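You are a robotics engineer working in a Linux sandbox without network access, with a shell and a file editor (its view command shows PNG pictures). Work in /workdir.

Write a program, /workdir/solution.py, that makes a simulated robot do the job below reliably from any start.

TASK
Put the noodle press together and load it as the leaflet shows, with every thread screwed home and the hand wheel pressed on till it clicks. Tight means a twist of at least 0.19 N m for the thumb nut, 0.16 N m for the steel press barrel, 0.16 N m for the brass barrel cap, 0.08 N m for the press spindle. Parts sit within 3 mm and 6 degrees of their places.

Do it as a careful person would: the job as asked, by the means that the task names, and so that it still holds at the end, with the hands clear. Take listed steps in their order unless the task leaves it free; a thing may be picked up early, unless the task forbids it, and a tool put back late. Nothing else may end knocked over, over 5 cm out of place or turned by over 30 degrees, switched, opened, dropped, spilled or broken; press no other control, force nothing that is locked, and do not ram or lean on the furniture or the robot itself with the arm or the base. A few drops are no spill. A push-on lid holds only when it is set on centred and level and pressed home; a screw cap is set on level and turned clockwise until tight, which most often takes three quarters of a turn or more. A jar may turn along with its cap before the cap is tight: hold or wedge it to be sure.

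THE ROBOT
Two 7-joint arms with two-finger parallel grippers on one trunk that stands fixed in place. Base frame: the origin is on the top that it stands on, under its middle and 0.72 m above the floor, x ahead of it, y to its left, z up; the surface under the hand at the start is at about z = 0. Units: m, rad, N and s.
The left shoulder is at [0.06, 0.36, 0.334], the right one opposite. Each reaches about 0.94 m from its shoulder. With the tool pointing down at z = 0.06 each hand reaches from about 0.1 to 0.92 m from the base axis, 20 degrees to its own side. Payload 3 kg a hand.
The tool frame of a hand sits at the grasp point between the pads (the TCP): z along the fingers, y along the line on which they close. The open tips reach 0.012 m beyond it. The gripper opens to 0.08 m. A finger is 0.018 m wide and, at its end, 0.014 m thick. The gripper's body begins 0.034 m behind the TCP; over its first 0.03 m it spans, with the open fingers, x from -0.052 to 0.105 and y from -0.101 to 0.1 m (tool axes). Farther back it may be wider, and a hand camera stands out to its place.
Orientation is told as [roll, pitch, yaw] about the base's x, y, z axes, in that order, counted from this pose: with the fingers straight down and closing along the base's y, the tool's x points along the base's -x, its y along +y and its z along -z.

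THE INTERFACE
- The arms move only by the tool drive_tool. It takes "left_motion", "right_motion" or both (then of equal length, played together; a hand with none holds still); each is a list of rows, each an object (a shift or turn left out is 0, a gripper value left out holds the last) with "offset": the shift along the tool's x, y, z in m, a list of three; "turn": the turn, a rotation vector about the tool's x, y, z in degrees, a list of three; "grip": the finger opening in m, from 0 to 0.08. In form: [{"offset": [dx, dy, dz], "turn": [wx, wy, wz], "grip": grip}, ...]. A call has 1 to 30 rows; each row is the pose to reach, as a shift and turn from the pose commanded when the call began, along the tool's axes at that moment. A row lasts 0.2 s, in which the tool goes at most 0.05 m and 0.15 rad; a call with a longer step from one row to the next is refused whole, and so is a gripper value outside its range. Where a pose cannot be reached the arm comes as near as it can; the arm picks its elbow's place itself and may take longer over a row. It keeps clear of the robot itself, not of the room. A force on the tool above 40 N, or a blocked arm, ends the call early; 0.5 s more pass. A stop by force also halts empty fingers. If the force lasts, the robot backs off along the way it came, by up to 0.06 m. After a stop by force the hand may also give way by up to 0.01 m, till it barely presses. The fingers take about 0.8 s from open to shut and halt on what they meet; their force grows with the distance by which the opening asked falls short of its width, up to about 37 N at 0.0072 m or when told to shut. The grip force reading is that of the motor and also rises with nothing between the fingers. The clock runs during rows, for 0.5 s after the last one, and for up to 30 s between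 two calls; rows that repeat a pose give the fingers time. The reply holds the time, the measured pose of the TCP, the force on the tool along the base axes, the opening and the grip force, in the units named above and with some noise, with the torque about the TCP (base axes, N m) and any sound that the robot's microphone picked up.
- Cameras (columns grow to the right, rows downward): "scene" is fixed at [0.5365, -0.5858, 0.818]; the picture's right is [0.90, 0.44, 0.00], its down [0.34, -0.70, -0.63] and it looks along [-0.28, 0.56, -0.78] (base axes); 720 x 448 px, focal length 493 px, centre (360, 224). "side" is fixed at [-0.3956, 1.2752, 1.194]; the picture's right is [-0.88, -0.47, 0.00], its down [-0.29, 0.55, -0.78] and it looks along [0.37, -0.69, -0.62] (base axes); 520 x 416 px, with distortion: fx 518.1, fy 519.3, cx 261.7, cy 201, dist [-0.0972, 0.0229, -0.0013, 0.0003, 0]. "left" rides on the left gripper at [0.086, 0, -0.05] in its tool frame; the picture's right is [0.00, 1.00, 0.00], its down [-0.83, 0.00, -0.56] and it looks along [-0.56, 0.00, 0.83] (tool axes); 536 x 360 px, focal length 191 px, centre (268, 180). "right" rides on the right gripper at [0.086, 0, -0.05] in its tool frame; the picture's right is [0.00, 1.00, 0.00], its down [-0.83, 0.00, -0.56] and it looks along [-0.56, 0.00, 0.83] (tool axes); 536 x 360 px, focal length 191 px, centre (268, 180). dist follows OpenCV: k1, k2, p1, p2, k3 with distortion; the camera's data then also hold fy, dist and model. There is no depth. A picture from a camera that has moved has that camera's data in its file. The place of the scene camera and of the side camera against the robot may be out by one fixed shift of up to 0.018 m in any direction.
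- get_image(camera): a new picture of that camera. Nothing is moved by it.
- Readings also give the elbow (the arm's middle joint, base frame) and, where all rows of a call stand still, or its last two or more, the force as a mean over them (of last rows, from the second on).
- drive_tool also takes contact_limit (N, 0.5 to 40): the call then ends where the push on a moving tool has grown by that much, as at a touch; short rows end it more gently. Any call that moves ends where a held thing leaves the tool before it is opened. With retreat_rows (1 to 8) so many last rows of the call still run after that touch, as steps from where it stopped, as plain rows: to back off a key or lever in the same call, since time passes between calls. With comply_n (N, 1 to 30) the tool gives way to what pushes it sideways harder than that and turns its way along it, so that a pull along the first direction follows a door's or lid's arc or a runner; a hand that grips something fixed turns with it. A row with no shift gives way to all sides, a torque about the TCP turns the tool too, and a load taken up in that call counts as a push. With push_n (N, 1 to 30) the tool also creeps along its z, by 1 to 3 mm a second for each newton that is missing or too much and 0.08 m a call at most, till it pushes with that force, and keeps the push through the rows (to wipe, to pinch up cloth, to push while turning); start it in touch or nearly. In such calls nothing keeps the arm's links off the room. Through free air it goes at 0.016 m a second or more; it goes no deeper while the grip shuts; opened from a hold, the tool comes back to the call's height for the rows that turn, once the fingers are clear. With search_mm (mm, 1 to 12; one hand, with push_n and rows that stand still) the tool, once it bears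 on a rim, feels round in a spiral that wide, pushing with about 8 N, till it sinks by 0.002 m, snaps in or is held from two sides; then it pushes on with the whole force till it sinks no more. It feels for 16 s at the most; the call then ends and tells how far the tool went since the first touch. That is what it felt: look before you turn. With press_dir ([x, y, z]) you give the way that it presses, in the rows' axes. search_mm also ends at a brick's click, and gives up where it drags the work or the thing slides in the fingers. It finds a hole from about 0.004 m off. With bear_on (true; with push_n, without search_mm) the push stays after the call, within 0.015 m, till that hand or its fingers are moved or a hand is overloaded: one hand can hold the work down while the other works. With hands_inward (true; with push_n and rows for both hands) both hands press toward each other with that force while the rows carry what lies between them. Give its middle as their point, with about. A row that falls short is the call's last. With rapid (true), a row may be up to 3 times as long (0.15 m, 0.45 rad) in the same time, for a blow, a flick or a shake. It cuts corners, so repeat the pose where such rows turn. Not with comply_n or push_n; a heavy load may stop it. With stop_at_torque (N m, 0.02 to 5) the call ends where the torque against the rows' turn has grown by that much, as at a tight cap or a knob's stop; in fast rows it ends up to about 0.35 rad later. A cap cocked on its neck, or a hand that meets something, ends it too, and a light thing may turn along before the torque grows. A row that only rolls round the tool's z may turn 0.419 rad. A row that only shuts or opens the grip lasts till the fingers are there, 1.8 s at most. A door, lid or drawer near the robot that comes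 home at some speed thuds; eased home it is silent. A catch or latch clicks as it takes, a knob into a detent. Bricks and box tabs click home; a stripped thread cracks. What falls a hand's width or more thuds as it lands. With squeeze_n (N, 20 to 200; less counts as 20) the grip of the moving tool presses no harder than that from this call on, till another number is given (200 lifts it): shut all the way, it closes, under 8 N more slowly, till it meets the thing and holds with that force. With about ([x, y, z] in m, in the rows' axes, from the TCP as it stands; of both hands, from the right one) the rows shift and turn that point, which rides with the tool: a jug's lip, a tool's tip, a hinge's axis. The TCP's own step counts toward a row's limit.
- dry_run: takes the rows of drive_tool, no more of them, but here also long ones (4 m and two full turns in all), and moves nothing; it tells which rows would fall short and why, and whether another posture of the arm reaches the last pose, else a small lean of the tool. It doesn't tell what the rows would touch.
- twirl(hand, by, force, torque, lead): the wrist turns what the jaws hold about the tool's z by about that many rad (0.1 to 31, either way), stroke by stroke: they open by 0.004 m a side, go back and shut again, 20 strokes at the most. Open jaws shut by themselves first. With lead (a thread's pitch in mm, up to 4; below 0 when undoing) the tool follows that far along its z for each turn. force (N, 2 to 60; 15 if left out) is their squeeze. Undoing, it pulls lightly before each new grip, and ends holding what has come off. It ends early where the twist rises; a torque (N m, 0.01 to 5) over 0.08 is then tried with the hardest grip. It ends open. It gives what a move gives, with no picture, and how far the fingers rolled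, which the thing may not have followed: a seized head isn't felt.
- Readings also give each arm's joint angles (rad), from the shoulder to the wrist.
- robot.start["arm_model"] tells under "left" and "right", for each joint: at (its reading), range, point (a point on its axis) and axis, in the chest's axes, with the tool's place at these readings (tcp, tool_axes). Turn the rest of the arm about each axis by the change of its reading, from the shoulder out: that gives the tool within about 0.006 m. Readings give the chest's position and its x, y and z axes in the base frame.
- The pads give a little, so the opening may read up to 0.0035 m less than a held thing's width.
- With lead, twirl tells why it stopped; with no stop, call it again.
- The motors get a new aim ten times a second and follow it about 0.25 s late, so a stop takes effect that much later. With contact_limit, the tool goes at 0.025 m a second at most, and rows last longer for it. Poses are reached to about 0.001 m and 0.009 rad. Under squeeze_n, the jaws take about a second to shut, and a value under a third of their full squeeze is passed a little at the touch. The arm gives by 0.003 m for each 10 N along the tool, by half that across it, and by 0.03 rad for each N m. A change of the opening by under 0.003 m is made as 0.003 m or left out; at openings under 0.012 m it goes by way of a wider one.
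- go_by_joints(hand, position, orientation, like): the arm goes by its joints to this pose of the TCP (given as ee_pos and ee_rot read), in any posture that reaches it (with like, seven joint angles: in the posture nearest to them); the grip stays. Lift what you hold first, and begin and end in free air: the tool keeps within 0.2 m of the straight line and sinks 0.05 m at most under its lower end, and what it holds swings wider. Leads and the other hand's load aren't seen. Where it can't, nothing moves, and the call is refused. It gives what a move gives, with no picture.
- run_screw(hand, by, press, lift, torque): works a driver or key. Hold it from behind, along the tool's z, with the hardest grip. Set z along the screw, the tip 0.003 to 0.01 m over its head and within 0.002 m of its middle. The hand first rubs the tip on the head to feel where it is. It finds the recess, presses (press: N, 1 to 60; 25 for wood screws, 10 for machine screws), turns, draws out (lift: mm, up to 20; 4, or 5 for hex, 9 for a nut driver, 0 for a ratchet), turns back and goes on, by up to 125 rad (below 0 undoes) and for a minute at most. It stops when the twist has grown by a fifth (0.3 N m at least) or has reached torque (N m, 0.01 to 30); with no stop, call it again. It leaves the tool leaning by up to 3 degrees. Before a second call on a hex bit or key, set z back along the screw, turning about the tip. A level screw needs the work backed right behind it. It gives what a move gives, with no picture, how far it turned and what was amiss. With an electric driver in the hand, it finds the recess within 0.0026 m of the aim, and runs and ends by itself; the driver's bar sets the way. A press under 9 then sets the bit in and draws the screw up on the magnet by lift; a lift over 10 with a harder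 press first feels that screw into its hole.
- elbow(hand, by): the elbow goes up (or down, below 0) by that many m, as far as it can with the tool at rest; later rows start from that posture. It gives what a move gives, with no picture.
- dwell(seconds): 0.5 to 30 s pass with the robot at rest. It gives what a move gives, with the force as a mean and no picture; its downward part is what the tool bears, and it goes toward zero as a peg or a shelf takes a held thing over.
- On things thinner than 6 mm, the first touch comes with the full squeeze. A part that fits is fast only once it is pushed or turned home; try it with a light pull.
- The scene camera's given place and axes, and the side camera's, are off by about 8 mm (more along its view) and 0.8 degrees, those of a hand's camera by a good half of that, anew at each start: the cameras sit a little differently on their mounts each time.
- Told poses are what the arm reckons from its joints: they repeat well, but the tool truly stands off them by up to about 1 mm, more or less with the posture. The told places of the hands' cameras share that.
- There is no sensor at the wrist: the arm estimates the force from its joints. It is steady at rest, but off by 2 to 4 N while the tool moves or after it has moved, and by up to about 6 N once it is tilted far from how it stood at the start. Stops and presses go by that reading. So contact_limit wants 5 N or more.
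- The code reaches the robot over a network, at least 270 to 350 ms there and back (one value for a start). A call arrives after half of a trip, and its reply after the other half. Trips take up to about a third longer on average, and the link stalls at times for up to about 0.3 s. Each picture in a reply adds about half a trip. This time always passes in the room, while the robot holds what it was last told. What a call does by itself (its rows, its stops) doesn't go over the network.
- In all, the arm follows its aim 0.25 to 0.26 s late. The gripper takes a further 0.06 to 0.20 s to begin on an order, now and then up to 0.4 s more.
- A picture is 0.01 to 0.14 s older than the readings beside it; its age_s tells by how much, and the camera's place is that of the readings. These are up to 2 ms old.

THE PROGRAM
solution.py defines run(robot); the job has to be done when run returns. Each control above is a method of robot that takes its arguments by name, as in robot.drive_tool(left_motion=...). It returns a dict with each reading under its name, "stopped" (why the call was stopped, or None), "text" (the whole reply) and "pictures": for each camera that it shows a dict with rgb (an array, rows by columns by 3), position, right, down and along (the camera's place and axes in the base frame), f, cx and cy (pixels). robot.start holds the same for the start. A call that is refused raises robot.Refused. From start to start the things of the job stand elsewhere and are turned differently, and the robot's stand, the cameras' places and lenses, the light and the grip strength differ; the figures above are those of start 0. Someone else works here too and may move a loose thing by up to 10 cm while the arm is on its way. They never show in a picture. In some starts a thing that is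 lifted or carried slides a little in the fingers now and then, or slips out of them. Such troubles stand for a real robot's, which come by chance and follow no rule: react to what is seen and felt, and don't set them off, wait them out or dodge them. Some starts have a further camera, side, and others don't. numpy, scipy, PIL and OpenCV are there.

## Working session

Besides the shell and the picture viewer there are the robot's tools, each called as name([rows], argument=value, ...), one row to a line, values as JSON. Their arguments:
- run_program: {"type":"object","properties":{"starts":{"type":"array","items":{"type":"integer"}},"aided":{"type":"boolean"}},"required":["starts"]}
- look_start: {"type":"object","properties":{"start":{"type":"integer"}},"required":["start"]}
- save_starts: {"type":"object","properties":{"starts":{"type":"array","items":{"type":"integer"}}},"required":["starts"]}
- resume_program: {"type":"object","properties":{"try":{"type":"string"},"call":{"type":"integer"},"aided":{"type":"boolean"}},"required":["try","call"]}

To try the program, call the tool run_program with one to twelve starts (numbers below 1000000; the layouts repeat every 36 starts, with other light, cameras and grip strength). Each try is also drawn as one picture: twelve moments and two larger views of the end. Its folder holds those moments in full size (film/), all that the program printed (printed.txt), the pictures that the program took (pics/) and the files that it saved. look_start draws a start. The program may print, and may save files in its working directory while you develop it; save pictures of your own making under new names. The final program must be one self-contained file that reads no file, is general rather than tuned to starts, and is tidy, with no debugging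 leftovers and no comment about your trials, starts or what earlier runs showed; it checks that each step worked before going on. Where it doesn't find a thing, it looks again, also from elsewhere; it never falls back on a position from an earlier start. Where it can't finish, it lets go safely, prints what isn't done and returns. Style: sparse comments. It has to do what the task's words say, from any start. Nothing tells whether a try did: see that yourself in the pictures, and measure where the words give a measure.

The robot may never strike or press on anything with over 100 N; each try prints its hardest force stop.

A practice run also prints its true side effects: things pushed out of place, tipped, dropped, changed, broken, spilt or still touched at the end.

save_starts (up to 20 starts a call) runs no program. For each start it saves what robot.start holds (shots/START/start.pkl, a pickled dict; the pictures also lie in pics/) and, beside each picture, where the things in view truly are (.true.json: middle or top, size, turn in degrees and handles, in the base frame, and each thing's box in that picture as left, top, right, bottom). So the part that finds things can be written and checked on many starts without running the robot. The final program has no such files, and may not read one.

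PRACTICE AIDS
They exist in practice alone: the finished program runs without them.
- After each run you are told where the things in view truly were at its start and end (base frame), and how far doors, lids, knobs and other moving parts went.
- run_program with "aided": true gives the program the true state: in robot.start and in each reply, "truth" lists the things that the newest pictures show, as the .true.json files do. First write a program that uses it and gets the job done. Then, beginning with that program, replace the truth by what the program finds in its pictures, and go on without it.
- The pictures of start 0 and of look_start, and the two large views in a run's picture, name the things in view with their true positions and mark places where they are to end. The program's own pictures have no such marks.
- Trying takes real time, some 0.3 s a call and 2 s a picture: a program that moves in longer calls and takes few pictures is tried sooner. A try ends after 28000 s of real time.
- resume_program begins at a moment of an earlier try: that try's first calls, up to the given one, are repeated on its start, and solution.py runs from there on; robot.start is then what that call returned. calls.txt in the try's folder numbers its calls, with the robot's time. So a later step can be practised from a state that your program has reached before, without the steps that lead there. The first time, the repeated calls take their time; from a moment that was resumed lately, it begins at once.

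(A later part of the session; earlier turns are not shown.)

```bash
cd /workdir && cat dev/job.py
```

```text
# For each part: the height and width at which it is gripped; the heights of its foot above what carries it when it
# first can touch, when it is let go and when it is home; and for a thread its pitch in mm and the twist to give it.
Part = namedtuple('Part', 'title grip width support entry stop home pitch twist', defaults=(0, 0))
PARTS = {
    'dish': Part('catch dish', 0.024, 0.0065, 'base', 0.0132, 0.01, 0.01),
    'leg': Part('leg', 0.057, 0.014, 'base', 0.03, 0.01, 0.01),
    'bridge': Part('bridge', 0.023, 0.051, 'base', 0.0955, 0.074, 0.074),
    'nut': Part('thumb nut', 0.0145, 0.026, 'bridge', 0.0215, 0.0175, 0.0095, 1.25, 0.28),
    'die': Part('die', 0.0145, 0.044, 'bridge', 0.0195, 0.0175, 0.0095),
    'ring': Part('seal ring', 0.0145, 0.044, 'bridge', 0.0195, 0.018, 0.0178),
    'barrel': Part('barrel', 0.052, 0.045, 'bridge', 0.0195, 0.0166, 0.012, 1.5, 0.26),
    'dough': Part('dough', 0.034, 0.034, 'barrel', 0.064, 0.045, 0.0065),
    'piston': Part('piston', 0.0265, 0.016, 'barrel', 0.064, 0.052, 0.04),
    'cap': Part('barrel cap', 0.0145, 0.054, 'barrel', 0.064, 0.0583, 0.0542, 1.5, 0.26),
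    'spindle': Part('spindle', 0.046, 0.024, 'cap', 0.026, 0.0203, 0.0105, 2.5, 0.13),
    'wheel': Part('hand wheel', 0.0145, 0.053, 'cap', 0.0695, 0.06, 0.0581),
}
STEPS = (('dish', 0), ('leg', -1), ('leg', 1), ('bridge', 0), ('nut', -1), ('nut', 1), ('die', 0), ('ring', 0),
         ('barrel', 0), ('dough', 0), ('piston', 0), ('cap', 0), ('spindle', 0), ('wheel', 0))
SOFT = {'ring': (0.042,), 'dough': (0.035, 0.032)}
LYING = {'spindle': ((80, 0.0056), (97, 0.018))}
LIMIT = 7
PLAY = 0.011
CIRCLE = np.arange(24) * np.pi / 12
FLOOR = block([0, 0, 1, 0])
FIXTURES = [block([-1, 0, 0, -0.74]), prism([[-0.112, -0.03, 0.1], [-0.112, 0.03, 0], [0.052, -0.03, 0], [0.052, 0.03, 0]]),
            prism([[x, y, 0.055] for x in (-0.055, 0.035) for y in (-0.045, 0.045)])]
UNSEEN = [block([0, 0, 1, 0.11]), block([0, 0, 1, 0.25], [-0.74, 0, 0.67, -0.318]), block([-1, 0, 0, -0.78])]
SURVEY = ((-0.9, 0.36, 0.24, 0, 0.45), (-0.1, 0.36, 0.24, 0, 0.45), (0.7, 0.36, 0.24, 0, 0.45), (1.3, 0.36, 0.24, 0, 0.45),
          (1.1, 0.42, 0.24, 3, 0), (0.6, 0.46, 0.26, 3, 0), (-0.2, 0.42, 0.26, 3, 0), (-0.9, 0.42, 0.24, 1.5, 0.2))


class Bench:
    """The robot and what it knows of the table."""

    def __init__(self, robot):
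        self.robot, self.last, self.sounds = robot, robot.start, ''
        self.arms = [Arm(self, side) for side in ('left', 'right')]
        self.room, self.things, self.active = UNSEEN, [], None

    def call(self, name, **arguments):
        try:
            self.last = getattr(self.robot, name)(**arguments)
        except self.robot.Refused as refusal:
            raise Setback(f'{name} was refused: {refusal}') from None
        self.sounds += ''.join(line for line in self.last['text'].split('\n') if line.startswith('heard'))
        return self.last

    def ask(self, name, **arguments):
        return getattr(self.robot, name)(**arguments)['text']

    def picture(self, arm):
        return self.robot.get_image(camera=arm.side)['pictures'][arm.side]

    def look(self, arm):
        return View(self.picture(arm), arm.lens, arm.mount, arm.opening)

    def named(self, name):
        return next(thing for thing in self.things if thing.name == name)

    def around(self, thing):
        return [x for x in self.things if x is not thing and np.linalg.norm(x.middle - thing.middle) < 0.15 + 0.2 * (x.name == 'leaflet')]

    def blocks(self, *skipped):
        skipped += tuple(arm.held for arm in self.arms)
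        return np.array(self.room + [b for thing in self.things if thing not in skipped for b in thing.blocks()])

    def park(self, arm):
        if np.linalg.norm(arm.p - arm.poses(PARKED)[0][0]) > 0.01 and not arm.travel(PARKED, [*self.blocks(), FLOOR]):
            raise Setback(f'the {arm.side} arm has no way to its rest')

    def rank(self, arm, options, blocks, opening):
        """(cost, posture, poses) for those lists of poses that the arm can go through with the hand clear."""
        balls, out = hand_balls(opening), []
        for poses in options:
            p, R = (np.array(x) for x in zip(*poses))
            gap = min(hand_gap(p, R, blocks, balls).min(), 4 * hand_gap(p, R, [FLOOR], balls[balls[:, 2] < -0.03]).min() - 0.01)
            q, cost = arm.posture(poses, blocks) if gap > 0.0005 else (None, None)
            if q is not None:
                out.append((cost + 3 * max(0, 1 - gap / 0.02) ** 2 + arm.failures, q, poses))
        return sorted(out, key=lambda option: option[0])

    def go(self, arm, ranked, grip=None, needed=True):
        """Takes the hand to the first pose of the best option that proves to be in reach; gives that option's poses."""
        self.park(arm.twin)
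        self.active = arm
        for _, q, poses in sorted(ranked, key=lambda option: option[0] + 0.15 * abs(option[1] - arm.q).max())[:8]:
            if arm.travel(q, [*self.blocks(), FLOOR], poses[1:], grip):
                return poses
        if needed:
            arm.failures += 2
            raise Setback(f'the {arm.side} arm found no way')

    def sight(self, arm, rolls=1):
        """Views from where the hand is, and from there with the hand rolled round its own axis."""
        p, R, q = arm.p, arm.R, arm.q
        arm.line(rest=1)
        views, sides, balls = [self.look(arm)], set(), np.vstack([hand_balls(arm.opening), arm.load])
        for angle in (1.6, -1.6, 1.1, -1.1, 0.7, -0.7):
            Q = q + np.linspace(0, -arm.outward * angle, 9)[:, None] * np.eye(7)[6]
            if len(sides) < rolls and (angle > 0) not in sides and arm.low[6] + 0.2 < Q[-1, 6] < arm.high[6] - 0.2 \
                    and arm.gaps(Q, [], arm.twin.q)[0].min() > 0.015 and hand_gap(*arm.poses(Q), [*self.blocks(), FLOOR], balls).min() > 0.008:
                sides.add(angle > 0)
                arm.roll(angle)
                views.append(self.look(arm))
                arm.roll(-angle)
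        arm.move(p, R) if sides else None
        return views

    def survey(self):
        """Views of the whole table from both hands."""
        room, self.room, views = self.room, UNSEEN, []
        for arm in self.arms:
            self.park(arm.twin)
            shots = []
            for swing, radius, z, roll, tilt in SURVEY:
                way = -arm.outward * swing
                pose = arm.shoulder * [1, 1, 0] + [radius * np.cos(way), radius * np.sin(way), z], down(way - arm.outward * roll) @ turn(1, tilt)
                q, _ = arm.posture([pose], self.blocks())
                if q is not None and arm.travel(q, self.blocks(), grip=0.08):
                    arm.line(rest=1)
                    shots.append((self.picture(arm), arm.p, arm.R))
            if arm.mount is None:
                arm.mount, arm.shift, arm.skew = mounting(shots)
                arm.lens.grey = np.median([shot[0]['rgb'][:240:8, ::8] for shot in shots], axis=(0, 1, 2))
            views += [View(shot[0], arm.lens, arm.mount) for shot in shots]
            self.active = arm
        self.room = room
        return views

    def explore(self):
        """Finds the base plate, the leaflets, the parts and the room that other things take up."""
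        for arm in self.arms:
            arm.line(np.r_[min(arm.p[0], 0.58) if arm.p[2] > 0.29 else arm.p[0], arm.p[1], max(arm.p[2], 0.37)])
        for arm in sorted(self.arms, key=lambda arm: -arm.outward * arm.p[1]):
            self.park(arm)
        views, lenses = self.survey(), [arm.lens for arm in self.arms]
        calibrate(views, lenses)
        chart = Chart(views, (-0.08, -0.95), (0.7, 0.95))
        things = chart.find('base', [])
        if not things:
            raise Setback('the base plate was not found')
        base = things[0]
        things += chart.find('leaflet', things, count=4)
        for name in ('rack', 'bridge', 'dish', 'ring', 'cap', 'die', 'nut', 'wheel', 'piston', 'dough', 'barrel', 'spindle'):
            things += chart.find(name, things, LYING.get(name, STANDING), 1 + (name == 'nut'), base.p)
            if name in ('dish', 'barrel'):
                adjust([x for x in things if x.name != 'leaflet'], views, lenses=lenses)
        things += self.legs(things, views)
        chart = Chart(views, (-0.08, base.p[1] - 0.62), (0.7, base.p[1] + 0.62))
        beyond = [block([0, 0, 1, 0.11], [0, -side, 0, -0.62 - side * base.p[1]]) for side in (-1, 1)]
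        self.things, self.room = things, FIXTURES + beyond + chart.clutter(things)

    def legs(self, things, views):
        """The legs that stand in the sockets of the rack."""
        legs = [Thing('leg', rack.at([x, 0, 0.005]), rack.R) for rack in things if rack.name == 'rack' for x in (-0.05, 0, 0.05)]
        for leg in legs:
            leg.score = agreement(leg, facing(leg, views, 6), [x for x in things if x.name == 'rack'])[0]
        return sorted(legs, key=lambda leg: -leg.score)[:2]

    def tune(self, arm):
        """Measures the camera's place on the hand more finely, from close above the base plate."""
        base, views = self.named('base'), []
        options = [[(base.p + z * UP, down(yaw)) for z in (0.15, 0.075)] for yaw in CIRCLE]
        ranked = [(cost + abs(q[6] + 0.8), q, poses) for cost, q, poses in self.rank(arm, options, self.blocks(), 0.08)]
        for pose in self.go(arm, ranked, 0.08):
            arm.move(*pose)
            views += self.sight(arm, 2)
        near = [x for x in self.things if x.name not in ('leaflet', 'spindle') and np.linalg.norm(x.p - base.p) < 0.3]
        adjust(near, views, [x for x in self.things if x.name in ('leaflet', 'barrel')], (4, 3, 2, 1.5, 1.5), [arm.lens])
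        arm.lens.tuned = True

    def refit(self, thing, views, radius=0.004, tips=False):
        """Corrects a thing's pose from views of it; gives its likeness there."""
        others, lying = self.around(thing), abs(thing.axis[2]) < 0.9
        if radius:
            thing.free = ON_TABLE if lying or thing.name in ANGULAR else ON_TABLE[:2]
            search(thing, views, radius, np.arange(-0.4, 0.41, 0.05) if lying else np.arange(-3, 4) * 0.03 if thing.name in ANGULAR else (0,), others)
        free = [np.r_[0.003 * axis, 0, 0, 0] for axis in np.eye(3)[:2]] + [np.r_[0, 0, 0.001 * (len(views) > 1) + 1e-5, 0, 0, 0]]
        free += [np.r_[0, 0, 0, 0.05 * UP]] * bool(lying or thing.name in ANGULAR)
        free += [np.r_[0, 0, 0, 0.03 * unit(np.cross(thing.axis, UP))]] if lying else [np.r_[0, 0, 0, 0.02 * axis] for axis in np.eye(3)[:2]] * bool(tips)
        thing.free = np.array(free)
        adjust([thing], views, others)
        return likeness(thing, views, others)

    def hunt(self, part):
        """Looks for a part round the place where it was last known, and then over the whole table."""
        known, rests = [x for x in self.things if x is not part], LYING.get(part.name, STANDING)
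        racked = part.name == 'leg' and part.axis[2] > 0.9 and part.p[2] < 0.008
        if racked:
            known = [x for x in known if x.name != 'rack' and not (x.name == 'leg' and x.p[2] < 0.008)]
        for wide in (True,) if part.p[2] < -1 else (False, True):
            views, centre = [], part.middle * [1, 1, 0]
            if wide:
                views, low, high = self.survey(), (-0.08, -0.95), (0.7, 0.95)
            else:
                low, high = centre - 0.2, centre + 0.2
                for way in np.arange(4) * np.pi / 2:
                    options = [[(centre + turn(2, way + aside) @ [-reach, 0, 0.24], down(way + aside) @ turn(1, tilt))]
                               for aside in (-0.5, 0, 0.5) for reach, tilt in ((0.03, 0), (0.1, 0), (0.12, 0.45), (0.2, 0.45))]
                    ranked = self.rank(self.active, options, self.blocks(), 0.08)
                    if ranked and self.go(self.active, ranked, 0.08, False):
                        views += self.sight(self.active, 0)
            found = Chart(views, low, high).find('rack' if racked else part.name, known, rests, 1, self.named('base').p) if views else []
            if found and racked:
                rack, legs = self.named('rack'), self.legs(found, views)
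                rack.p, rack.R = found[0].p, found[0].R
                for leg, seen in zip([x for x in self.things if x.name == 'leg' and x not in known], legs):
                    leg.p, leg.R, leg.sure = seen.p, seen.R, True
                return
            if found:
                part.p, part.R, part.sure = found[0].p, found[0].R, True
                return
        part.p[2] = -9
        raise Setback('it is nowhere to be seen')


def girth(part, p):
    """The width of a part where it is gripped at some point."""
    return 0.0114 if part.name == 'spindle' and (p - part.p) @ part.axis < 0.033 else PARTS[part.name].width


def grasps(part, tilts):
    """The hand's poses round a part, for some tilts about the line on which the fingers close, each with its drawback."""
    spec, upright = PARTS[part.name], part.axis[2] > 0.9
    for tilt in tilts:
        lowest = 0.001 + 0.0135 * np.cos(tilt) + 0.011 * abs(np.sin(tilt))
        if upright and part.name == 'dish':
            for yaw, side, slant in product(CIRCLE[::2], (-1, 1), (0.35, 0.15)):
                R = part.R @ down(yaw)
                wall = part.at([0, 0, spec.grip]) + side * R[:, 1] * (0.04 + 0.009 * slant)
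                yield wall, lean(side * R[:, 1], slant) @ R @ turn(1, tilt), 1.5 * abs(tilt) + 4 * (0.35 - slant)
        elif upright:
            height = max(spec.grip, lowest + {'piston': 0.012, 'bridge': 0.0085}.get(part.name, 0))
            for yaw in CIRCLE[::6 if part.name == 'leg' else 1]:
                yield part.at([0, 0, height]), part.R @ down(yaw) @ turn(1, tilt), 1.5 * abs(tilt)
        else:
            for along, drawback in ((0.042, 0), (0.048, 2), (0.022, 3)):
                p = part.at([0, 0, along])
                for flip in (0, np.pi):
                    R = down(np.arctan2(part.axis[1], part.axis[0]) + flip) @ turn(1, tilt)
                    yield np.r_[p[:2], max(p[2], lowest + 0.001)], R, drawback + 0.5 * abs(tilt)


class Job(Bench):
    """Builds the press, one part after another."""

    def __init__(self, robot):
        super().__init__(robot)
        self.done, self.side = [], 0

    def seat(self, part, height):
        """The part as it would stand over its place in the press."""
        support = self.named(PARTS[part.name].support)
        return Thing(part.name, support.at([self.side * SPAN, 0, height]), turn(2, support.yaw))

    def offset(self, part):
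        """How far a part is from its home: sideways, upward and in tilt."""
        home = self.seat(part, PARTS[part.name].home)
        return np.linalg.norm((part.p - home.p)[:2]), part.p[2] - home.p[2], np.arccos(min(part.axis[2], 1))

    def placings(self, arm, part, hold, goal):
        """The ranked ways in which a hand with some hold on a part can bring it to a goal."""
        spec, options, seating = PARTS[part.name], [], goal.p[2] > 0.0075 and goal.axis[2] > 0.9
< truncated 20 characters >IRCLE[::{'leg': 6, 'bridge': 12}.get(part.name, 1)] if goal.axis[2] > 0.9 else (0,):
            R = turn(2, yaw) @ goal.R @ hold[1].T
            R = turn(2, np.arctan2(goal.axis[1], goal.axis[0]) - np.arctan2(*(R @ hold[1])[1::-1, 2])) @ R if goal.axis[2] < 0.9 else R
            p = goal.p - R @ hold[0]
            if -R[2, 2] > (0.99 if seating and part.name not in ('spindle', 'dish') else 0.5):
                options.append([(p + (spec.entry - spec.stop + 0.03 if seating else 0.04) * UP, R), (p + 0.003 * UP, R)])
        return self.rank(arm, options, self.blocks(part), girth(part, part.at(-hold[0] @ hold[1])) + PLAY)

    def takings(self, part, goal, tilts):
        """The arm that can best move a part to a goal, with its ranked grasps."""
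        best, blocks = (np.inf, None, []), self.blocks(part)
        for arm in self.arms:
            onward, ranked = {}, []
            for p, R, drawback in grasps(part, tilts):
                hold = R.T @ (part.p - p), R.T @ part.R
                kind = tuple(np.round(np.r_[10 * hold[0], hold[1].ravel() if part.name == 'bridge' else hold[1][:, 2]], 2))
                for cost, q, poses in self.rank(arm, [[(p + 0.05 * UP, R), (p, R)]], blocks, girth(part, p) + PLAY):
                    if kind not in onward:
                        onward[kind] = min([x[0] for x in self.placings(arm, part, hold, goal)], default=np.inf)
                    ranked += [(cost + onward[kind] + drawback, q, poses)] * bool(onward[kind] < np.inf)
            cost = min([x[0] for x in ranked], default=np.inf) + 0.3 * (arm is not self.active)
            best = min(best, (cost, arm, ranked), key=lambda x: x[0])
        return best

    def spots(self, part):
        """Free places on the table from which the part can go straight to its seat, each with the cost of that."""
        base, spec = self.named('base'), PARTS[part.name]
        points = np.array([(x, y, 0.004) for x in np.arange(0.12, 0.5, 0.02) for y in base.p[1] + np.arange(-0.4, 0.41, 0.02)])
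        room = clearance(self.blocks(part), points[:, None], np.ptp(part.cloud(), axis=0)[:2].max() / 2)
        worth = np.minimum(room, 0.045) - 0.1 * np.linalg.norm(points - [0.3, base.p[1] / 3, 0], axis=1)
        worth[(room < 0.012) | (np.linalg.norm(points - part.p, axis=1) < 0.05) & (part not in [arm.held for arm in self.arms])] = -1
        for _ in range(6):
            if worth.max() > -1:
                point = points[worth.argmax()] * [1, 1, 0]
                worth[np.linalg.norm(points - point, axis=1) < 0.08] = -1
                (tilt, z), *_ = LYING.get(part.name, STANDING)
                for yaw in CIRCLE[::3] if tilt else CIRCLE[:12:4] if part.name in ANGULAR else (0,):
                    goal = Thing(part.name, point + z * UP, turn(2, yaw) @ turn(1, np.radians(tilt)))
                    goal.p[:2] -= (goal.middle - point)[:2]
                    kept, part.p, part.R = (part.p, part.R), goal.p, goal.R
                    cost = self.takings(part, self.seat(part, spec.stop), self.tilts(part))[0]
                    part.p, part.R = kept
                    if cost < np.inf:
                        yield cost, goal

    @staticmethod
    def tilts(part):
        return (0,) if part.axis[2] > 0.9 else (0.45, 0.6, 0.75)

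    def take(self, part, aside=False):
        """Picks a part up so that it can go to its seat, or else to a better place on the table."""
        spec = PARTS[part.name]
        self.goal = self.seat(part, spec.stop)
        cost, arm, ranked = (np.inf, None, []) if aside else self.takings(part, self.goal, self.tilts(part))
        if cost > 7:
            for later, goal in sorted(self.spots(part), key=lambda x: x[0]):
                if cost < max(later + 2, 7):
                    break
                way = self.takings(part, goal, (0, 0.3, -0.3, 0.5, 0.7, 0.85))
                if max(way[0], later) + 2 < cost:
                    (_, arm, ranked), cost, self.goal = way, max(way[0], later) + 2, goal
        if not ranked:
            raise Setback('no hand can take it where it lies')
        if not arm.lens.tuned and self.goal.p[2] > 0.0075:
            self.tune(arm)
        p, R = self.approach(arm, part, ranked)
        arm.grip(girth(part, p) + PLAY)
        arm.move(p + 0.02 * UP, R)
        if not arm.line(p, R, speed=0.03, contact_limit=9, rest=1):
            if arm.p[2] > p[2] + 0.003:
                arm.line(arm.p + 0.04 * UP)
                raise Setback('the fingers met something on their way down')
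            arm.line(arm.p + 0.001 * UP, R)
        for opening in SOFT.get(part.name, (0,)):
            arm.grip(opening, squeeze_n=200)
        if abs(arm.opening - girth(part, p) + 0.001) > min(0.005, girth(part, p) / 2):
            arm.grip(max(arm.opening, girth(part, p)) + PLAY)
            arm.line(arm.p + 0.05 * UP)
            part.sure = False
            raise Setback('the fingers did not close on it')
        place = arm.R.T @ (part.p - arm.p)
        arm.carry(part, place * [1, part.name == 'dish', 1], arm.R.T @ part.R)
        arm.move(arm.p + 0.045 * UP, speed=0.08, rest=1)
        self.feel(arm, self.look(arm))

    def approach(self, arm, part, ranked):
        """Goes above a grasp, measures the part from there and gives the grasp anew."""
        p, R = self.go(arm, ranked, 0.08)[1]
        before = Thing(part.name, part.p, part.R)
        views = self.sight(arm)
        if self.refit(part, views, 0.006 if part.axis[2] > 0.9 else 0.015) < 0.5:
            part.p, part.R, part.sure = before.p, before.R, False
            raise Setback('it was not where it had been')
        spin = turn(2, np.arctan2(*(part.R @ before.R.T)[1::-1, 0]))
        pivot = before.R.T @ (p - before.p)
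        return part.at(pivot) if part.axis[2] < 0.9 else part.p + spin @ (p - before.p), spin @ R

    def feel(self, arm, view):
        """Measures how the held part sits in the fingers."""
        part, (x, y, z) = arm.held, view.R.T
        part.p, part.R = view.p + view.R @ arm.hold[0], view.R @ arm.hold[1]
        if part.name == 'dish':
            return 1
        shifts = grid(x, z, 0.008, 0.0006)
        slide = shifts[(agreement(part, [view], (), shifts) - 8 * np.linalg.norm(shifts, axis=1)).argmax()]
        slid = np.linalg.norm(slide) > 0.0016
        part.p = part.p + slide * slid
        shift, swivel = (0.002, 0.02) if slid else (0.0001, 0.002)
        free = [np.r_[shift * x, 0, 0, 0], np.r_[shift * z, 0, 0, 0], np.r_[0.0001 * y, 0, 0, 0], np.r_[0, 0, 0, swivel * y]]
        part.free = np.array(free + [np.r_[0, 0, 0, 0.01 * z]] * (part.name == 'bridge'))
        adjust([part], [view])
        score = likeness(part, [view])
        if score < 0.3 and (part.name in SOFT or arm.opening < girth(part, view.p) - 0.004):
            arm.lose()
        arm.carry(part, view.R.T @ (part.p - view.p), view.R.T @ part.R)
        return score

    def deliver(self, arm):
        """Brings the held part to its goal and lets go of it there."""
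        part, spec, seating = arm.held, PARTS[arm.held.name], self.goal.p[2] > 0.0075
        ranked = self.placings(arm, part, arm.hold, self.goal)
        if not ranked:
            for _, self.goal in self.spots(part):
                ranked, seating = self.placings(arm, part, arm.hold, self.goal), False
                if ranked:
                    break
        _, R = self.go(arm, ranked)[1]
        views, wanted = self.sight(arm, int(seating and part.name != 'dish')), R @ arm.hold[1]
        self.feel(arm, views[0])
        if not seating:
            R = wanted @ arm.hold[1].T
            p = self.goal.p - R @ arm.hold[0]
            arm.move(p + 0.006 * UP, R, speed=0.08)
            arm.line(p - 0.001 * UP, R, speed=0.01, contact_limit=6, rest=1)
            return self.release(arm)
        support, before = self.named(spec.support), self.seat(part, 0).yaw
        part.p = part.p + UP
        self.refit(support, views, 0.003)
        R = turn(2, self.seat(part, 0).yaw - before) @ wanted @ arm.hold[1].T
        self.insert(arm, self.seat(part, spec.stop).p - R @ arm.hold[0], R)

    def insert(self, arm, p, R):
        """Lowers the held part into its seat, trying beside the aim where it catches on the rim."""
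        part, spec = arm.held, PARTS[arm.held.name]
        depth, along = spec.entry - spec.stop, unit(np.cross(R[:, 1], UP))
        rings = [(0, 0)] + [(r, a) for r, angles in ((1, (0, 6, 3, 9)), (1.9, (0, 6, 2, 8, 4, 10)), (2.9, (0, 6, 3, 9))) for a in angles]
        for radius, angle in rings:
            aim = p + radius / 1000 * turn(2, angle * np.pi / 6) @ along
            arm.move(aim + (depth + 0.003) * UP, R, speed=0.06, rest=1)
            arm.line(aim - 0.001 * UP * (part.name not in SOFT), R, speed=0.01, contact_limit=6, rest=1)
            if arm.p[2] - p[2] < min(0.55 * depth, 0.003):
                break
            arm.line(np.r_[arm.p[:2], p[2] + depth + 0.003], R, speed=0.04)
        else:
            arm.line(arm.p + 0.03 * UP)
            raise Setback('it would not go in')
        if part.name == 'wheel':
            self.press(arm)
        self.release(arm)

    def press(self, arm):
        for force in (14, 22, 30):
            if 'snap' not in self.sounds and 'click' not in self.sounds:
                arm.play([{}] * 10, push_n=force)
        self.fast = 'snap' in self.sounds or 'click' in self.sounds

    def release(self, arm):
        part = arm.held
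        part.p, part.R = arm.p + arm.R @ arm.hold[0], arm.R @ arm.hold[1]
        arm.carry(None)
        arm.grip(arm.opening + PLAY)
        self.inspect(arm, part)

    def inspect(self, arm, part):
        """Draws the hand back and measures where the part has come to rest."""
        spec, seated = PARTS[part.name], part.p[2] > 0.0075 and part.axis[2] > 0.9
        arm.line(arm.p - 0.03 * arm.R[:, 2], speed=0.08)
        arm.line(arm.p + (0.06 if part.name == 'dough' else 0.025) * UP, grip=0.08 if part.name != 'dish' else 0.03)
        views = self.sight(arm)
        if seated:
            support = self.named(spec.support)
            self.refit(support, views, 0)
            seat = self.seat(part, spec.home)
            part.p, part.R = seat.p, turn(2, part.yaw)
            heights = np.arange(-0.002, spec.entry - spec.home + 0.003, 0.0005)[:, None] * UP
            part.p = part.p + heights[agreement(part, views, self.around(part), heights).argmax()]
        part.sure = self.refit(part, views, 0 if seated else 0.006 if part.axis[2] > 0.9 else 0.02, seated) > 0.4

    def fasten(self, part):
        """Takes a part that sits on its thread or peg from above, and screws or presses it down."""
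        spec, ranked = PARTS[part.name], {}
        part.R = turn(2, part.yaw)
        options = [[(p + 0.055 * UP, R), (p + 0.001 * UP, R)] for p, R, _ in grasps(part, (0,))]
        for arm in sorted(self.arms, key=lambda arm: arm is not self.active):
            ranked[arm] = self.rank(arm, options, self.blocks(part), spec.width + PLAY)
        arm = min(ranked, key=lambda arm: (ranked[arm][0][0] if ranked[arm] else np.inf) + 2 * (arm is not self.active))
        p, R = part.at([0, 0, spec.grip + 0.001]), arm.R
        if arm is not self.active or R[2, 2] > -0.998 or np.linalg.norm((arm.p - p)[:2]) > 0.01:
            p, R = self.approach(arm, part, ranked[arm])
        R = down(np.arctan2(-R[1, 0], -R[0, 0]))
        arm.move(p + 0.025 * UP, R, grip=spec.width + PLAY, rest=3)
        arm.line(p, R, speed=0.03, contact_limit=9, rest=1)
        if part.name == 'wheel':
            arm.grip(0, squeeze_n=200)
            self.press(arm)
            arm.grip(spec.width + PLAY)
        else:
            turns = self.offset(part)[1] / spec.pitch * 2000 * np.pi
            reply = self.call('twirl', hand=arm.side, by=float(np.clip(turns + 6, 6, 31)), force=15, torque=spec.twist, lead=spec.pitch)
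            self.tight = self.tight + 1 if 'torque asked for' in (reply['stopped'] or '') else 0
            self.fast = self.tight > 1
        self.inspect(arm, part)

    def clear(self):
        """Moves loose parts that lie on the base plate to a free place."""
        plate = self.named('base').blocks()
        for part in [x for x in self.things if x.name in PARTS]:
            for _ in range(4):
                try:
                    if self.active.held:
                        self.deliver(self.active)
                    elif not part.sure:
                        self.hunt(part)
                    elif clearance(plate, part.cloud(), 0) < 0.003:
                        self.take(part, aside=True)
                except Setback as setback:
                    print(f'{PARTS[part.name].title}: {setback}')

    def build(self, name, side):
        """Works at one part until it is home; tells whether it is."""
        spec, self.side, self.sounds, self.tight = PARTS[name], side, '', 0
        self.fast = not spec.pitch and name != 'wheel'
        loose = [x for x in self.things if x.name == name and x not in self.done] or [Thing(name, -9 * UP)]
        part, setbacks = min(loose, key=lambda x: np.linalg.norm(x.p - self.seat(x, 0).p)), 0
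        if part not in self.things:
            part.sure = False
            self.things.append(part)
        for arm in self.arms:
            arm.failures = 0
        for _ in range(30):
            try:
                aside, above, tilt = self.offset(part)
                if self.active.held:
                    self.deliver(self.active)
                elif not part.sure:
                    self.hunt(part)
                elif aside < 0.0025 and tilt < 0.09 and abs(above) < 0.002 and self.fast:
                    self.done.append(part)
                    return True
                elif aside < 0.0025 and tilt < 0.12 and -0.003 < above < spec.stop - spec.home + 0.002 and not self.fast:
                    self.fasten(part)
                else:
                    self.take(part)
            except Setback as setback:
                print(f'{spec.title}: {setback}')
                setbacks += 1
                if setbacks > LIMIT:
                    break
        return False

    def finish(self):
        """Sets down whatever is still held and takes both hands away."""
        for arm in sorted(self.arms, key=lambda arm: arm is not self.active):
            try:
                if arm.held:
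                    self.goal = Thing(arm.held.name, -9 * UP)
                    self.deliver(arm)
                self.park(arm)
            except Setback as setback:
                print(setback)


def run(robot):
    job, steps = Job(robot), list(STEPS)
    try:
        job.explore()
        job.clear()
        while steps and job.build(*steps[0]):
            steps.pop(0)
    except Setback as setback:
        print(setback)
    job.finish()
    print('not done: ' + ', '.join(PARTS[name].title for name, _ in steps) if steps else 'the press is built and loaded')
```

```bash
cd /workdir && cat dev/kin.py dev/motion.py
```

```text
from collections import namedtuple
from itertools import combinations, islice, product

import cv2
import numpy as np
from scipy.spatial.transform import Rotation

UP = np.array([0.0, 0.0, 1.0])
DOWN = np.diag([-1.0, 1.0, -1.0])
MIRROR = np.diag([1.0, -1.0, 1.0])
UPPER, FORE, CRANK, WRIST, HAND = 0.316, 0.384, 0.0825, 0.088, 0.207
POLE = np.linspace([-0.015, 0.0, 0.06], [-0.17, 0.0, 0.86], 20)
FOOT = np.array([[0, 0, -0.29, 0.078], [0, 0, -0.21, 0.066], [0, 0, -0.14, 0.06], [0, 0, -0.07, 0.06],
                 *([x, y, -0.315, 0.055] for x in (-0.04, -0.1) for y in (-0.042, 0.042))])
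PARKED = np.array([-0.85, -0.25, 0, 2.45, 0, 0.94, -0.8])
RESTS = np.array([[-0.25, 0, 2.36, 0, 1.03], [-0.25, 0, 2.0, 0, 1.39]])


def turn(axis, angle):
    """Rotation matrices about x (0), y (1) or z (2) for an array of angles."""
    angle = np.asarray(angle, float)
    out = np.zeros(angle.shape + (3, 3))
    i, j = (axis + 1) % 3, (axis + 2) % 3
    out[..., axis, axis] = 1
    out[..., i, i] = out[..., j, j] = np.cos(angle)
    out[..., j, i] = np.sin(angle)
    out[..., i, j] = -np.sin(angle)
    return out


class Chain:
    def __init__(self, side, start):
        model = start['arm_model'][side]
        self.flip = MIRROR if side == 'left' else np.eye(3)
        self.shoulder = np.array(start['chest position']) + model['point'][0]
        self.low, self.high = np.array(model['range']).T

    def frames(self, q):
        q = np.atleast_2d(q)
        upper = turn(2, q[:, 0]) @ turn(1, q[:, 1]) @ turn(2, q[:, 2])
        elbow = upper @ [CRANK, 0, UPPER]
        fore = upper @ turn(1, q[:, 3])
        wrist = elbow + fore @ [-CRANK, 0, FORE]
        roll = fore @ turn(2, q[:, 4])
        head = roll @ turn(1, q[:, 5])
        tool = head @ turn(2, q[:, 6])
        tcp = wrist + head @ [-WRIST, 0, HAND]
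        return upper, elbow, fore, wrist, roll, head, tool, tcp

    def postures(self, p, R, q7):
        """The upper arm's axes and the last four joints that give a pose, for those values of the last that can."""
        head = R @ turn(2, -q7)
        wrist = p - head @ [-WRIST, 0, HAND]
        a, b = np.hypot(UPPER, CRANK), np.hypot(FORE, CRANK)
        bend = ((wrist ** 2).sum(1) - a * a - b * b) / (2 * a * b)
        q4 = np.arctan2(CRANK, UPPER) + np.arctan2(CRANK, FORE) + np.arccos(np.clip(bend, -1, 1))
        v = turn(1, -q4) @ [CRANK, 0, UPPER] + [-CRANK, 0, FORE]
        seen = np.einsum('nji,nj->ni', head, wrist)
        sine = -seen[:, 1] / v[:, 0]
        ok = (abs(bend) < 1) & (abs(sine) < 1)
        head, q4, q7, v, seen, sine = (x[ok] for x in (head, q4, q7, v, seen, sine))
        q5 = np.arcsin(sine)
        q6 = wrap(np.arctan2(v[:, 0] * np.cos(q5), v[:, 2]) - np.arctan2(seen[:, 0], seen[:, 2]) - 1.3) + 1.3
        return head @ turn(1, -q6) @ turn(2, -q5) @ turn(1, -q4), np.stack([q4, q5, q6, q7], 1)

    def solve(self, p, R):
        """Postures within the joint ranges that give a pose, among them those with the elbow's plane upright."""
        p, R = self.flip @ (p - self.shoulder), self.flip @ R @ self.flip
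        u, last = self.postures(p, R, np.arange(self.low[6], self.high[6], 0.05))
        tip, q7 = u[:, 2, 1], last[:, 3]
        i = np.flatnonzero((tip[:-1] * tip[1:] < 0) & (np.diff(q7) < 0.06))
        u, last = (np.concatenate(x) for x in zip((u, last), self.postures(p, R, q7[i] + 0.05 * tip[i] / (tip[i] - tip[i + 1]))))
        out = np.concatenate([np.c_[np.arctan2(s * u[:, 1, 2], s * u[:, 0, 2]), s * np.arccos(np.clip(u[:, 2, 2], -1, 1)),
                                    np.arctan2(s * u[:, 2, 1], -s * u[:, 2, 0]), last] for s in (1, -1)])
        return out[((out > self.low) & (out < self.high)).all(1)]


def wrap(angle):
    return (angle + np.pi) % (2 * np.pi) - np.pi


def down(yaw):
    return turn(2, yaw) @ DOWN


def unit(v):
    return np.asarray(v, float) / np.linalg.norm(v)


def lean(direction, angle):
    """The rotation that tips the vertical toward a level direction."""
    return Rotation.from_rotvec(angle * unit(np.cross(UP, direction))).as_matrix()


def angle_between(A, B):
    return np.arccos(np.clip(((A * B).sum((-1, -2)) - 1) / 2, -1, 1))


def block(*planes):
    """A convex block as ten planes (normal, distance)."""
    return np.resize(np.array(planes, float), (10, 4))


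def prism(points, yaw=0.0, *cuts):
    """An upright eight-sided block round some points."""
    a = yaw + np.arange(8) * np.pi / 4
    normals = np.vstack([np.c_[np.cos(a), np.sin(a), 0 * a], UP])
    return block(*np.c_[normals, (np.asarray(points) @ normals.T).max(0)], *cuts)


def clearance(blocks, centres, radii):
    """The least gap between convex blocks and each set of balls, up to 0.06."""
    gap, blocks = np.full(centres.shape[:-2], 0.06), np.reshape(blocks, (-1, 10, 4))
    low, high = centres.reshape(-1, 3).min(0), centres.reshape(-1, 3).max(0)
    least = (blocks[..., :3] @ (high + low) - abs(blocks[..., :3]) @ (high - low)) / 2 - blocks[..., 3]
    for planes in blocks[least.max(1) < 0.06 + np.max(radii)]:
        distance = (centres @ planes[:, :3].T - planes[:, 3]).max(-1) - radii
        gap = np.minimum(gap, distance.min(-1))
    return gap


def ball_gap(centres, radii, others, other_radii):
    apart = np.linalg.norm(centres[..., :, None, :] - others[..., None, :, :], axis=-1)
    return (apart - radii[:, None] - other_radii).min((-1, -2))


def hand_balls(opening):
    """Balls (x, y, z, radius) that cover the hand, in the tool's axes."""
    balls = [(x, y, -0.048, 0.014) for x in (-0.008, 0.008) for y in np.linspace(-0.088, 0.088, 11)]
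    balls += [(0, y, -0.072, 0.032) for y in np.linspace(-0.072, 0.072, 7)]
    balls += [(0, y, -0.125, 0.045) for y in (-0.045, 0, 0.045)] + [(0, 0, -0.17, 0.05)]
    balls += [(0.088, 0, -0.054, 0.024), (0.06, 0, -0.07, 0.016), (-0.032, 0, -0.054, 0.02)]
    for s in (-1, 1):
        balls += [(x, s * (opening / 2 + y), z, r) for x in (-0.004, 0.004)
                  for y, z, r in ((0.007, 0.005, 0.007), (0.008, -0.005, 0.008), (0.014, -0.022, 0.012))]
    return np.array(balls)


def hand_gap(p, R, blocks, balls):
    return clearance(blocks, p[..., None, :] + balls[:, :3] @ R.swapaxes(-1, -2), balls[:, 3])


def picture_axes(picture):
    return Rotation.from_matrix(np.stack([picture[k] for k in ('right', 'down', 'along')], 1)).as_matrix()


def mounting(shots):
    """From (picture, p, R): the camera's place and axes on the tool, and the shift and skew of the pose readings."""
    axes, places = np.array([picture_axes(x[0]) for x in shots]), np.array([x[0]['position'] - x[1] for x in shots])
    R, skew = np.array([x[2] for x in shots]), np.eye(3)
    for _ in range(12):
        mount = Rotation.from_matrix((skew @ R).swapaxes(1, 2) @ axes).mean().as_matrix()
        skew = Rotation.from_matrix(axes @ (R @ mount).swapaxes(1, 2)).mean().as_matrix()
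    slopes = np.vstack([np.c_[skew @ x, np.eye(3)] for x in R] + [np.diag([0, 0, 0, 0.1, 0.1, 1])[3:]])
    solved = np.linalg.lstsq(slopes, np.r_[places.ravel(), 0, 0, 0], rcond=None)[0]
    return (solved[:3], mount), solved[3:], skew


def straight(p0, R0, p1, R1, speed=0.22):
    """The poses, one to a row, along a straight line."""
    twist = Rotation.from_matrix(R0.T @ R1).as_rotvec()
    count = int(max(np.linalg.norm(p1 - p0) / (0.2 * speed), np.linalg.norm(twist) / 0.13)) + 1
    return [(p0 + (p1 - p0) * f, R0 @ Rotation.from_rotvec(twist * f).as_matrix()) for f in np.arange(1, count + 1) / count]


class Setback(Exception):
    pass


class Arm(Chain):
    def __init__(self, bot, side):
        super().__init__(side, bot.robot.start)
        self.bot, self.side = bot, side
        self.outward = 1 if side == 'left' else -1
        self.shift, self.skew, self.mount, self.lens = np.zeros(3), np.eye(3), None, Lens()
        self.held, self.hold, self.load, self.failures = None, None, np.zeros((0, 4)), 0

    def reading(self, name):
        return np.array(self.bot.last[f'{self.side}_{name}'])

    p = property(lambda self: self.reading('ee_pos') + self.shift)
    R = property(lambda self: self.skew @ Rotation.from_euler('xyz', self.reading('ee_rot')).as_matrix() @ DOWN)
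    q = property(lambda self: self.reading('joint angles'))
    force = property(lambda self: self.reading('wrist_force'))
    opening = property(lambda self: float(self.reading('opening')))
    twin = property(lambda self: next(arm for arm in self.bot.arms if arm is not self))

    def poses(self, Q):
        tool, tcp = self.frames(Q)[6:]
        return tcp @ self.flip + self.shoulder, self.flip @ tool @ self.flip

    def balls(self, Q):
        """Balls that cover the arm: 12 for its foot and upper arm, 5 for its forearm, 4 for its wrist, 6 for its hand."""
        Q = np.atleast_2d(Q)
        upper, elbow, fore, wrist, roll, head, tool, tcp = self.frames(Q)
        across, bend = 0.07 * turn(2, Q[:, 0])[:, :, 1], elbow - CRANK * fore[:, :, 0]
        crown = wrist - WRIST * head[:, :, 0]
        parts = [(0 * elbow + foot[:3], foot[3]) for foot in FOOT]
        parts += [(across, 0.06), (-across, 0.06), (0.11 * upper[:, :, 2], 0.06), (0.22 * upper[:, :, 2], 0.06)]
        parts += [(elbow, 0.1)] + [(bend + (wrist - bend) * f, 0.062) for f in (0.25, 0.45, 0.65, 0.85)]
        parts += [(wrist, 0.058), (wrist - 0.07 * self.outward * roll[:, :, 1], 0.055),
                  (crown - 0.035 * head[:, :, 2], 0.05), (crown + 0.03 * head[:, :, 2], 0.05)]
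        parts += [(tcp + tool @ np.array(at), r) for at, r in (
            ((0, -0.07, -0.07), 0.036), ((0, 0, -0.09), 0.045), ((0, 0.07, -0.07), 0.036),
            ((0.088, 0, -0.054), 0.024), ((0, -0.04, -0.005), 0.018), ((0, 0.04, -0.005), 0.018))]
        centres, radii = zip(*parts)
        return np.stack(centres, 1) @ self.flip + self.shoulder, np.array(radii)

    def gaps(self, Q, blocks, twin_q):
        """The least gap to the robot's own body, and that of the arm's links to the room."""
        centres, radii = self.balls(Q)
        own = ball_gap(centres[:, 17:], radii[17:], centres[:, :12], radii[:12])
        others, other_radii = self.twin.balls(twin_q)
        others, other_radii = np.vstack([others[0], POLE]), np.r_[other_radii + 0.028, np.full(len(POLE), 0.04)]
        own = np.minimum(own, ball_gap(centres[:, 10:], radii[10:], others, other_radii))
        return own, clearance(blocks, centres[:, 13:21], radii[13:21])

    def strain(self, Q, blocks):
        """A cost for each posture: low in the middle of the joints' ranges and away from everything."""
        margin = np.minimum(Q - self.low, self.high - Q)
        own, room = self.gaps(Q, blocks, PARKED)
        cost = 2 * (np.clip(1 - margin / [0.3, 0.3, 0.3, 0.2, 0.3, 0.3, 0.5], 0, 1) ** 2).sum(1)
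        cost += abs(Q[:, 2]) + 0.6 * abs(Q[:, 4]) + 0.5 * np.clip(abs(Q[:, 0]) - 1.8, 0, 9) + 3 * np.clip(0.9 - Q[:, 3], 0, 9)
        cost += 4 * np.clip(1 - own / 0.05, 0, 9) ** 2 + 4 * np.clip(1 - room / 0.04, 0, 9) ** 2
        return np.where((own > 0.005) & (room > 0.005) & (margin.min(1) > 0.02), cost, np.inf)

    def posture(self, poses, blocks):
        """The best posture for the first pose from which the following ones are reached smoothly, and its cost."""
        later = None
        for p, R in reversed(poses):
            Q = self.solve(p, R)
            Q = Q[(abs(Q[:, 2]) < 1.3) & (abs(Q[:, 4]) < 1.45)]
            cost = self.strain(Q, blocks) if len(Q) else np.zeros(0)
            if later is not None and len(Q):
                step = np.linalg.norm(Q[:, None] - later[0], axis=-1)
                cost = (np.maximum(cost[:, None], later[1]) + np.where(step > 1.2, np.inf, 0.5 * step)).min(1)
            later = Q[cost < np.inf], cost[cost < np.inf]
            if not len(later[0]):
                return None, np.inf
        return later[0][later[1].argmin()], later[1].min()

    def rows(self, poses):
        p0, R0, twist, rows = self.p, self.R, np.zeros(3), []
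        for p, R in poses:
            short = Rotation.from_matrix(R0.T @ R).as_rotvec()
            long = short * (1 - 2 * np.pi / max(np.linalg.norm(short), 1e-9))
            twist = min(short, long, key=lambda way: np.linalg.norm(way - twist))
            rows.append({'offset': list(R0.T @ (p - p0)), 'turn': list(np.degrees(twist))})
        return rows

    def reaches(self, poses):
        picked = [poses[i] for i in np.unique(np.linspace(0, len(poses) - 1, 30).round().astype(int))]
        try:
            return 'every row is in reach' in self.bot.ask('dry_run', **{self.side + '_motion': self.rows(picked)})
        except self.bot.robot.Refused:
            return False

    def play(self, rows, **options):
        stopped = self.bot.call('drive_tool', **{self.side + '_motion': rows}, **options)['stopped']
        if self.held and 'left the tool' in (stopped or ''):
            self.lose()
        return stopped

    def drive(self, poses, grip=None, **options):
        """Plays poses as rows; tells whether the tool got to the last."""
        while poses:
            rows, (p, R), poses = self.rows(poses[:20]), poses[:20][-1], poses[20:]
            if grip is not None:
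                rows = [dict(row, grip=float(grip)) for row in rows]
            if self.play(rows, **options) or np.linalg.norm(self.p - p) > 0.005 or angle_between(self.R, R) > 0.02 + 0.03 * (not poses):
                return False
        return True

    def line(self, p=None, R=None, speed=0.22, rest=0, **options):
        poses = straight(self.p, self.R, self.p if p is None else p, self.R if R is None else R, speed)
        return self.drive(poses + poses[-1:] * rest, **options)

    def move(self, *pose, **options):
        if not self.line(*pose, **options):
            raise Setback(f'the {self.side} hand did not get where it was sent')

    def roll(self, angle):
        count = int(abs(angle) / 0.35) + 1
        if self.play([{'turn': [0, 0, np.degrees(angle) * min(i + 1, count) / count]} for i in range(count + 1)]):
            raise Setback(f'the {self.side} hand could not roll')

    def carry(self, part, *hold):
        """Notes what the hand holds, with its place and axes in the tool's."""
        self.held, self.hold, self.load = part, hold, np.zeros((0, 4))
        if part:
            points = Thing(part.name, *hold).cloud()
            self.load = np.insert(points[::len(points) // 40 + 1], 3, 0.015 if part.name == 'dish' else 0.001, axis=1)

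    def lose(self):
        part = self.held
        part.p, part.sure = (self.p + self.R @ self.hold[0]) * [1, 1, 0], False
        self.carry(None)
        raise Setback('it is not in the fingers')

    def grip(self, opening, **options):
        self.play([{'grip': float(np.clip(opening, 0, 0.08))}], **options)

    def swing(self, q0, q1, start):
        """The tool's poses, one to a row, while the joints go evenly from q0 to q1."""
        p, R = self.poses(np.linspace(q0, q1, 200))
        fade = np.linspace(1, 0, 200)[:, None]
        p = p + (start[0] - p[0]) * fade
        R = Rotation.from_rotvec(Rotation.from_matrix(start[1] @ R[0].T).as_rotvec() * fade).as_matrix() @ R
        way = np.cumsum(np.maximum(np.linalg.norm(np.diff(p, axis=0), axis=1) / 0.04, angle_between(R[1:], R[:-1]) / 0.11))
        picked = np.searchsorted(way, np.linspace(0, way[-1], int(way[-1]) + 2)[1:] - 1e-9) + 1
        return [(p[i], R[i]) for i in picked]

    def sweep_gap(self, q0, q1, blocks):
        """The least gap to the room on an even way between two postures; 0 if that comes near the robot itself."""
        Q = np.linspace(q0, q1, int(abs(q1 - q0).max() / 0.05) + 4)
        own, room = self.gaps(Q, blocks, self.twin.q)
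        if own.min() < min(own[0], own[-1], 0.02) - 0.005:
            return 0
        return min(hand_gap(*self.poses(Q), blocks, np.vstack([hand_balls(self.opening), self.load])).min(), room.min())

    def lifted(self, q, p, R):
        """(height, posture) as the tool rises from a pose, as far as it can."""
        out = []
        for height in (0, 0.025, 0.05, 0.08, 0.11, 0.15, 0.2, 0.25):
            Q = self.solve(p + height * UP, R)
            Q = Q[abs(Q - q)[:, 3:].max(1) < 0.8]
            cost = 0.3 * np.linalg.norm(Q - q, axis=1) + self.strain(Q, []) if len(Q) else np.array([np.inf])
            if cost.min() == np.inf:
                break
            q = Q[cost.argmin()]
            out.append((height, q))
        return out or [(0, q)]

    def routes(self, goal, blocks):
        """Ways to a posture, each as legs of poses: rise, swing (by way of a rest posture if need be), sink."""
        p, R = (x[0] for x in self.poses(goal))
        starts, ends = self.lifted(self.q, self.p, self.R), self.lifted(goal, p, R)
        pairs = sorted(((a, b) for a in starts for b in ends), key=lambda pair: pair[0][0] ** 1.3 + pair[1][0] ** 1.3)
        for rest, gap in ((None, 0.02), (RESTS[0], 0.012), (RESTS[1], 0.012), (None, 0.005), (RESTS[0], 0.003)):
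            if rest is None:
                vias, (a, b) = [], next(((a, b) for a, b in pairs if self.sweep_gap(a[1], b[1], blocks) > gap), (None, None))
            else:
                vias = [np.r_[np.clip(x[0], -1.0, 1.0), rest, x[6]] for x in (starts[-1][1], goal)]
                a = next((a for a in starts if self.sweep_gap(a[1], vias[0], blocks) > gap), None)
                b = next((b for b in ends if self.sweep_gap(vias[1], b[1], blocks) > gap), None)
            if a and b and (not vias or self.sweep_gap(*vias, blocks) > gap):
                (rise, q), (sink, end) = a, b
                legs = [straight(self.p, self.R, self.p + rise * UP, self.R)] if rise else []
                for stop in vias + [end]:
                    legs.append(self.swing(q, stop, legs[-1][-1] if legs else (self.p, self.R)))
                    q = stop
                yield legs + [straight(*legs[-1][-1], p, R)] * bool(sink)

    def travel(self, goal, blocks, then=(), grip=None):
        """Goes to a posture's pose, if the poses that are to follow are in reach as well."""
        for legs in self.routes(goal, blocks):
            if self.reaches(sum(legs, []) + list(then)):
                if not all(self.drive(leg, grip=grip if leg is legs[-1] else None) for leg in legs):
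                    raise Setback(f'the {self.side} arm was held up on its way')
                return True
        return False
```

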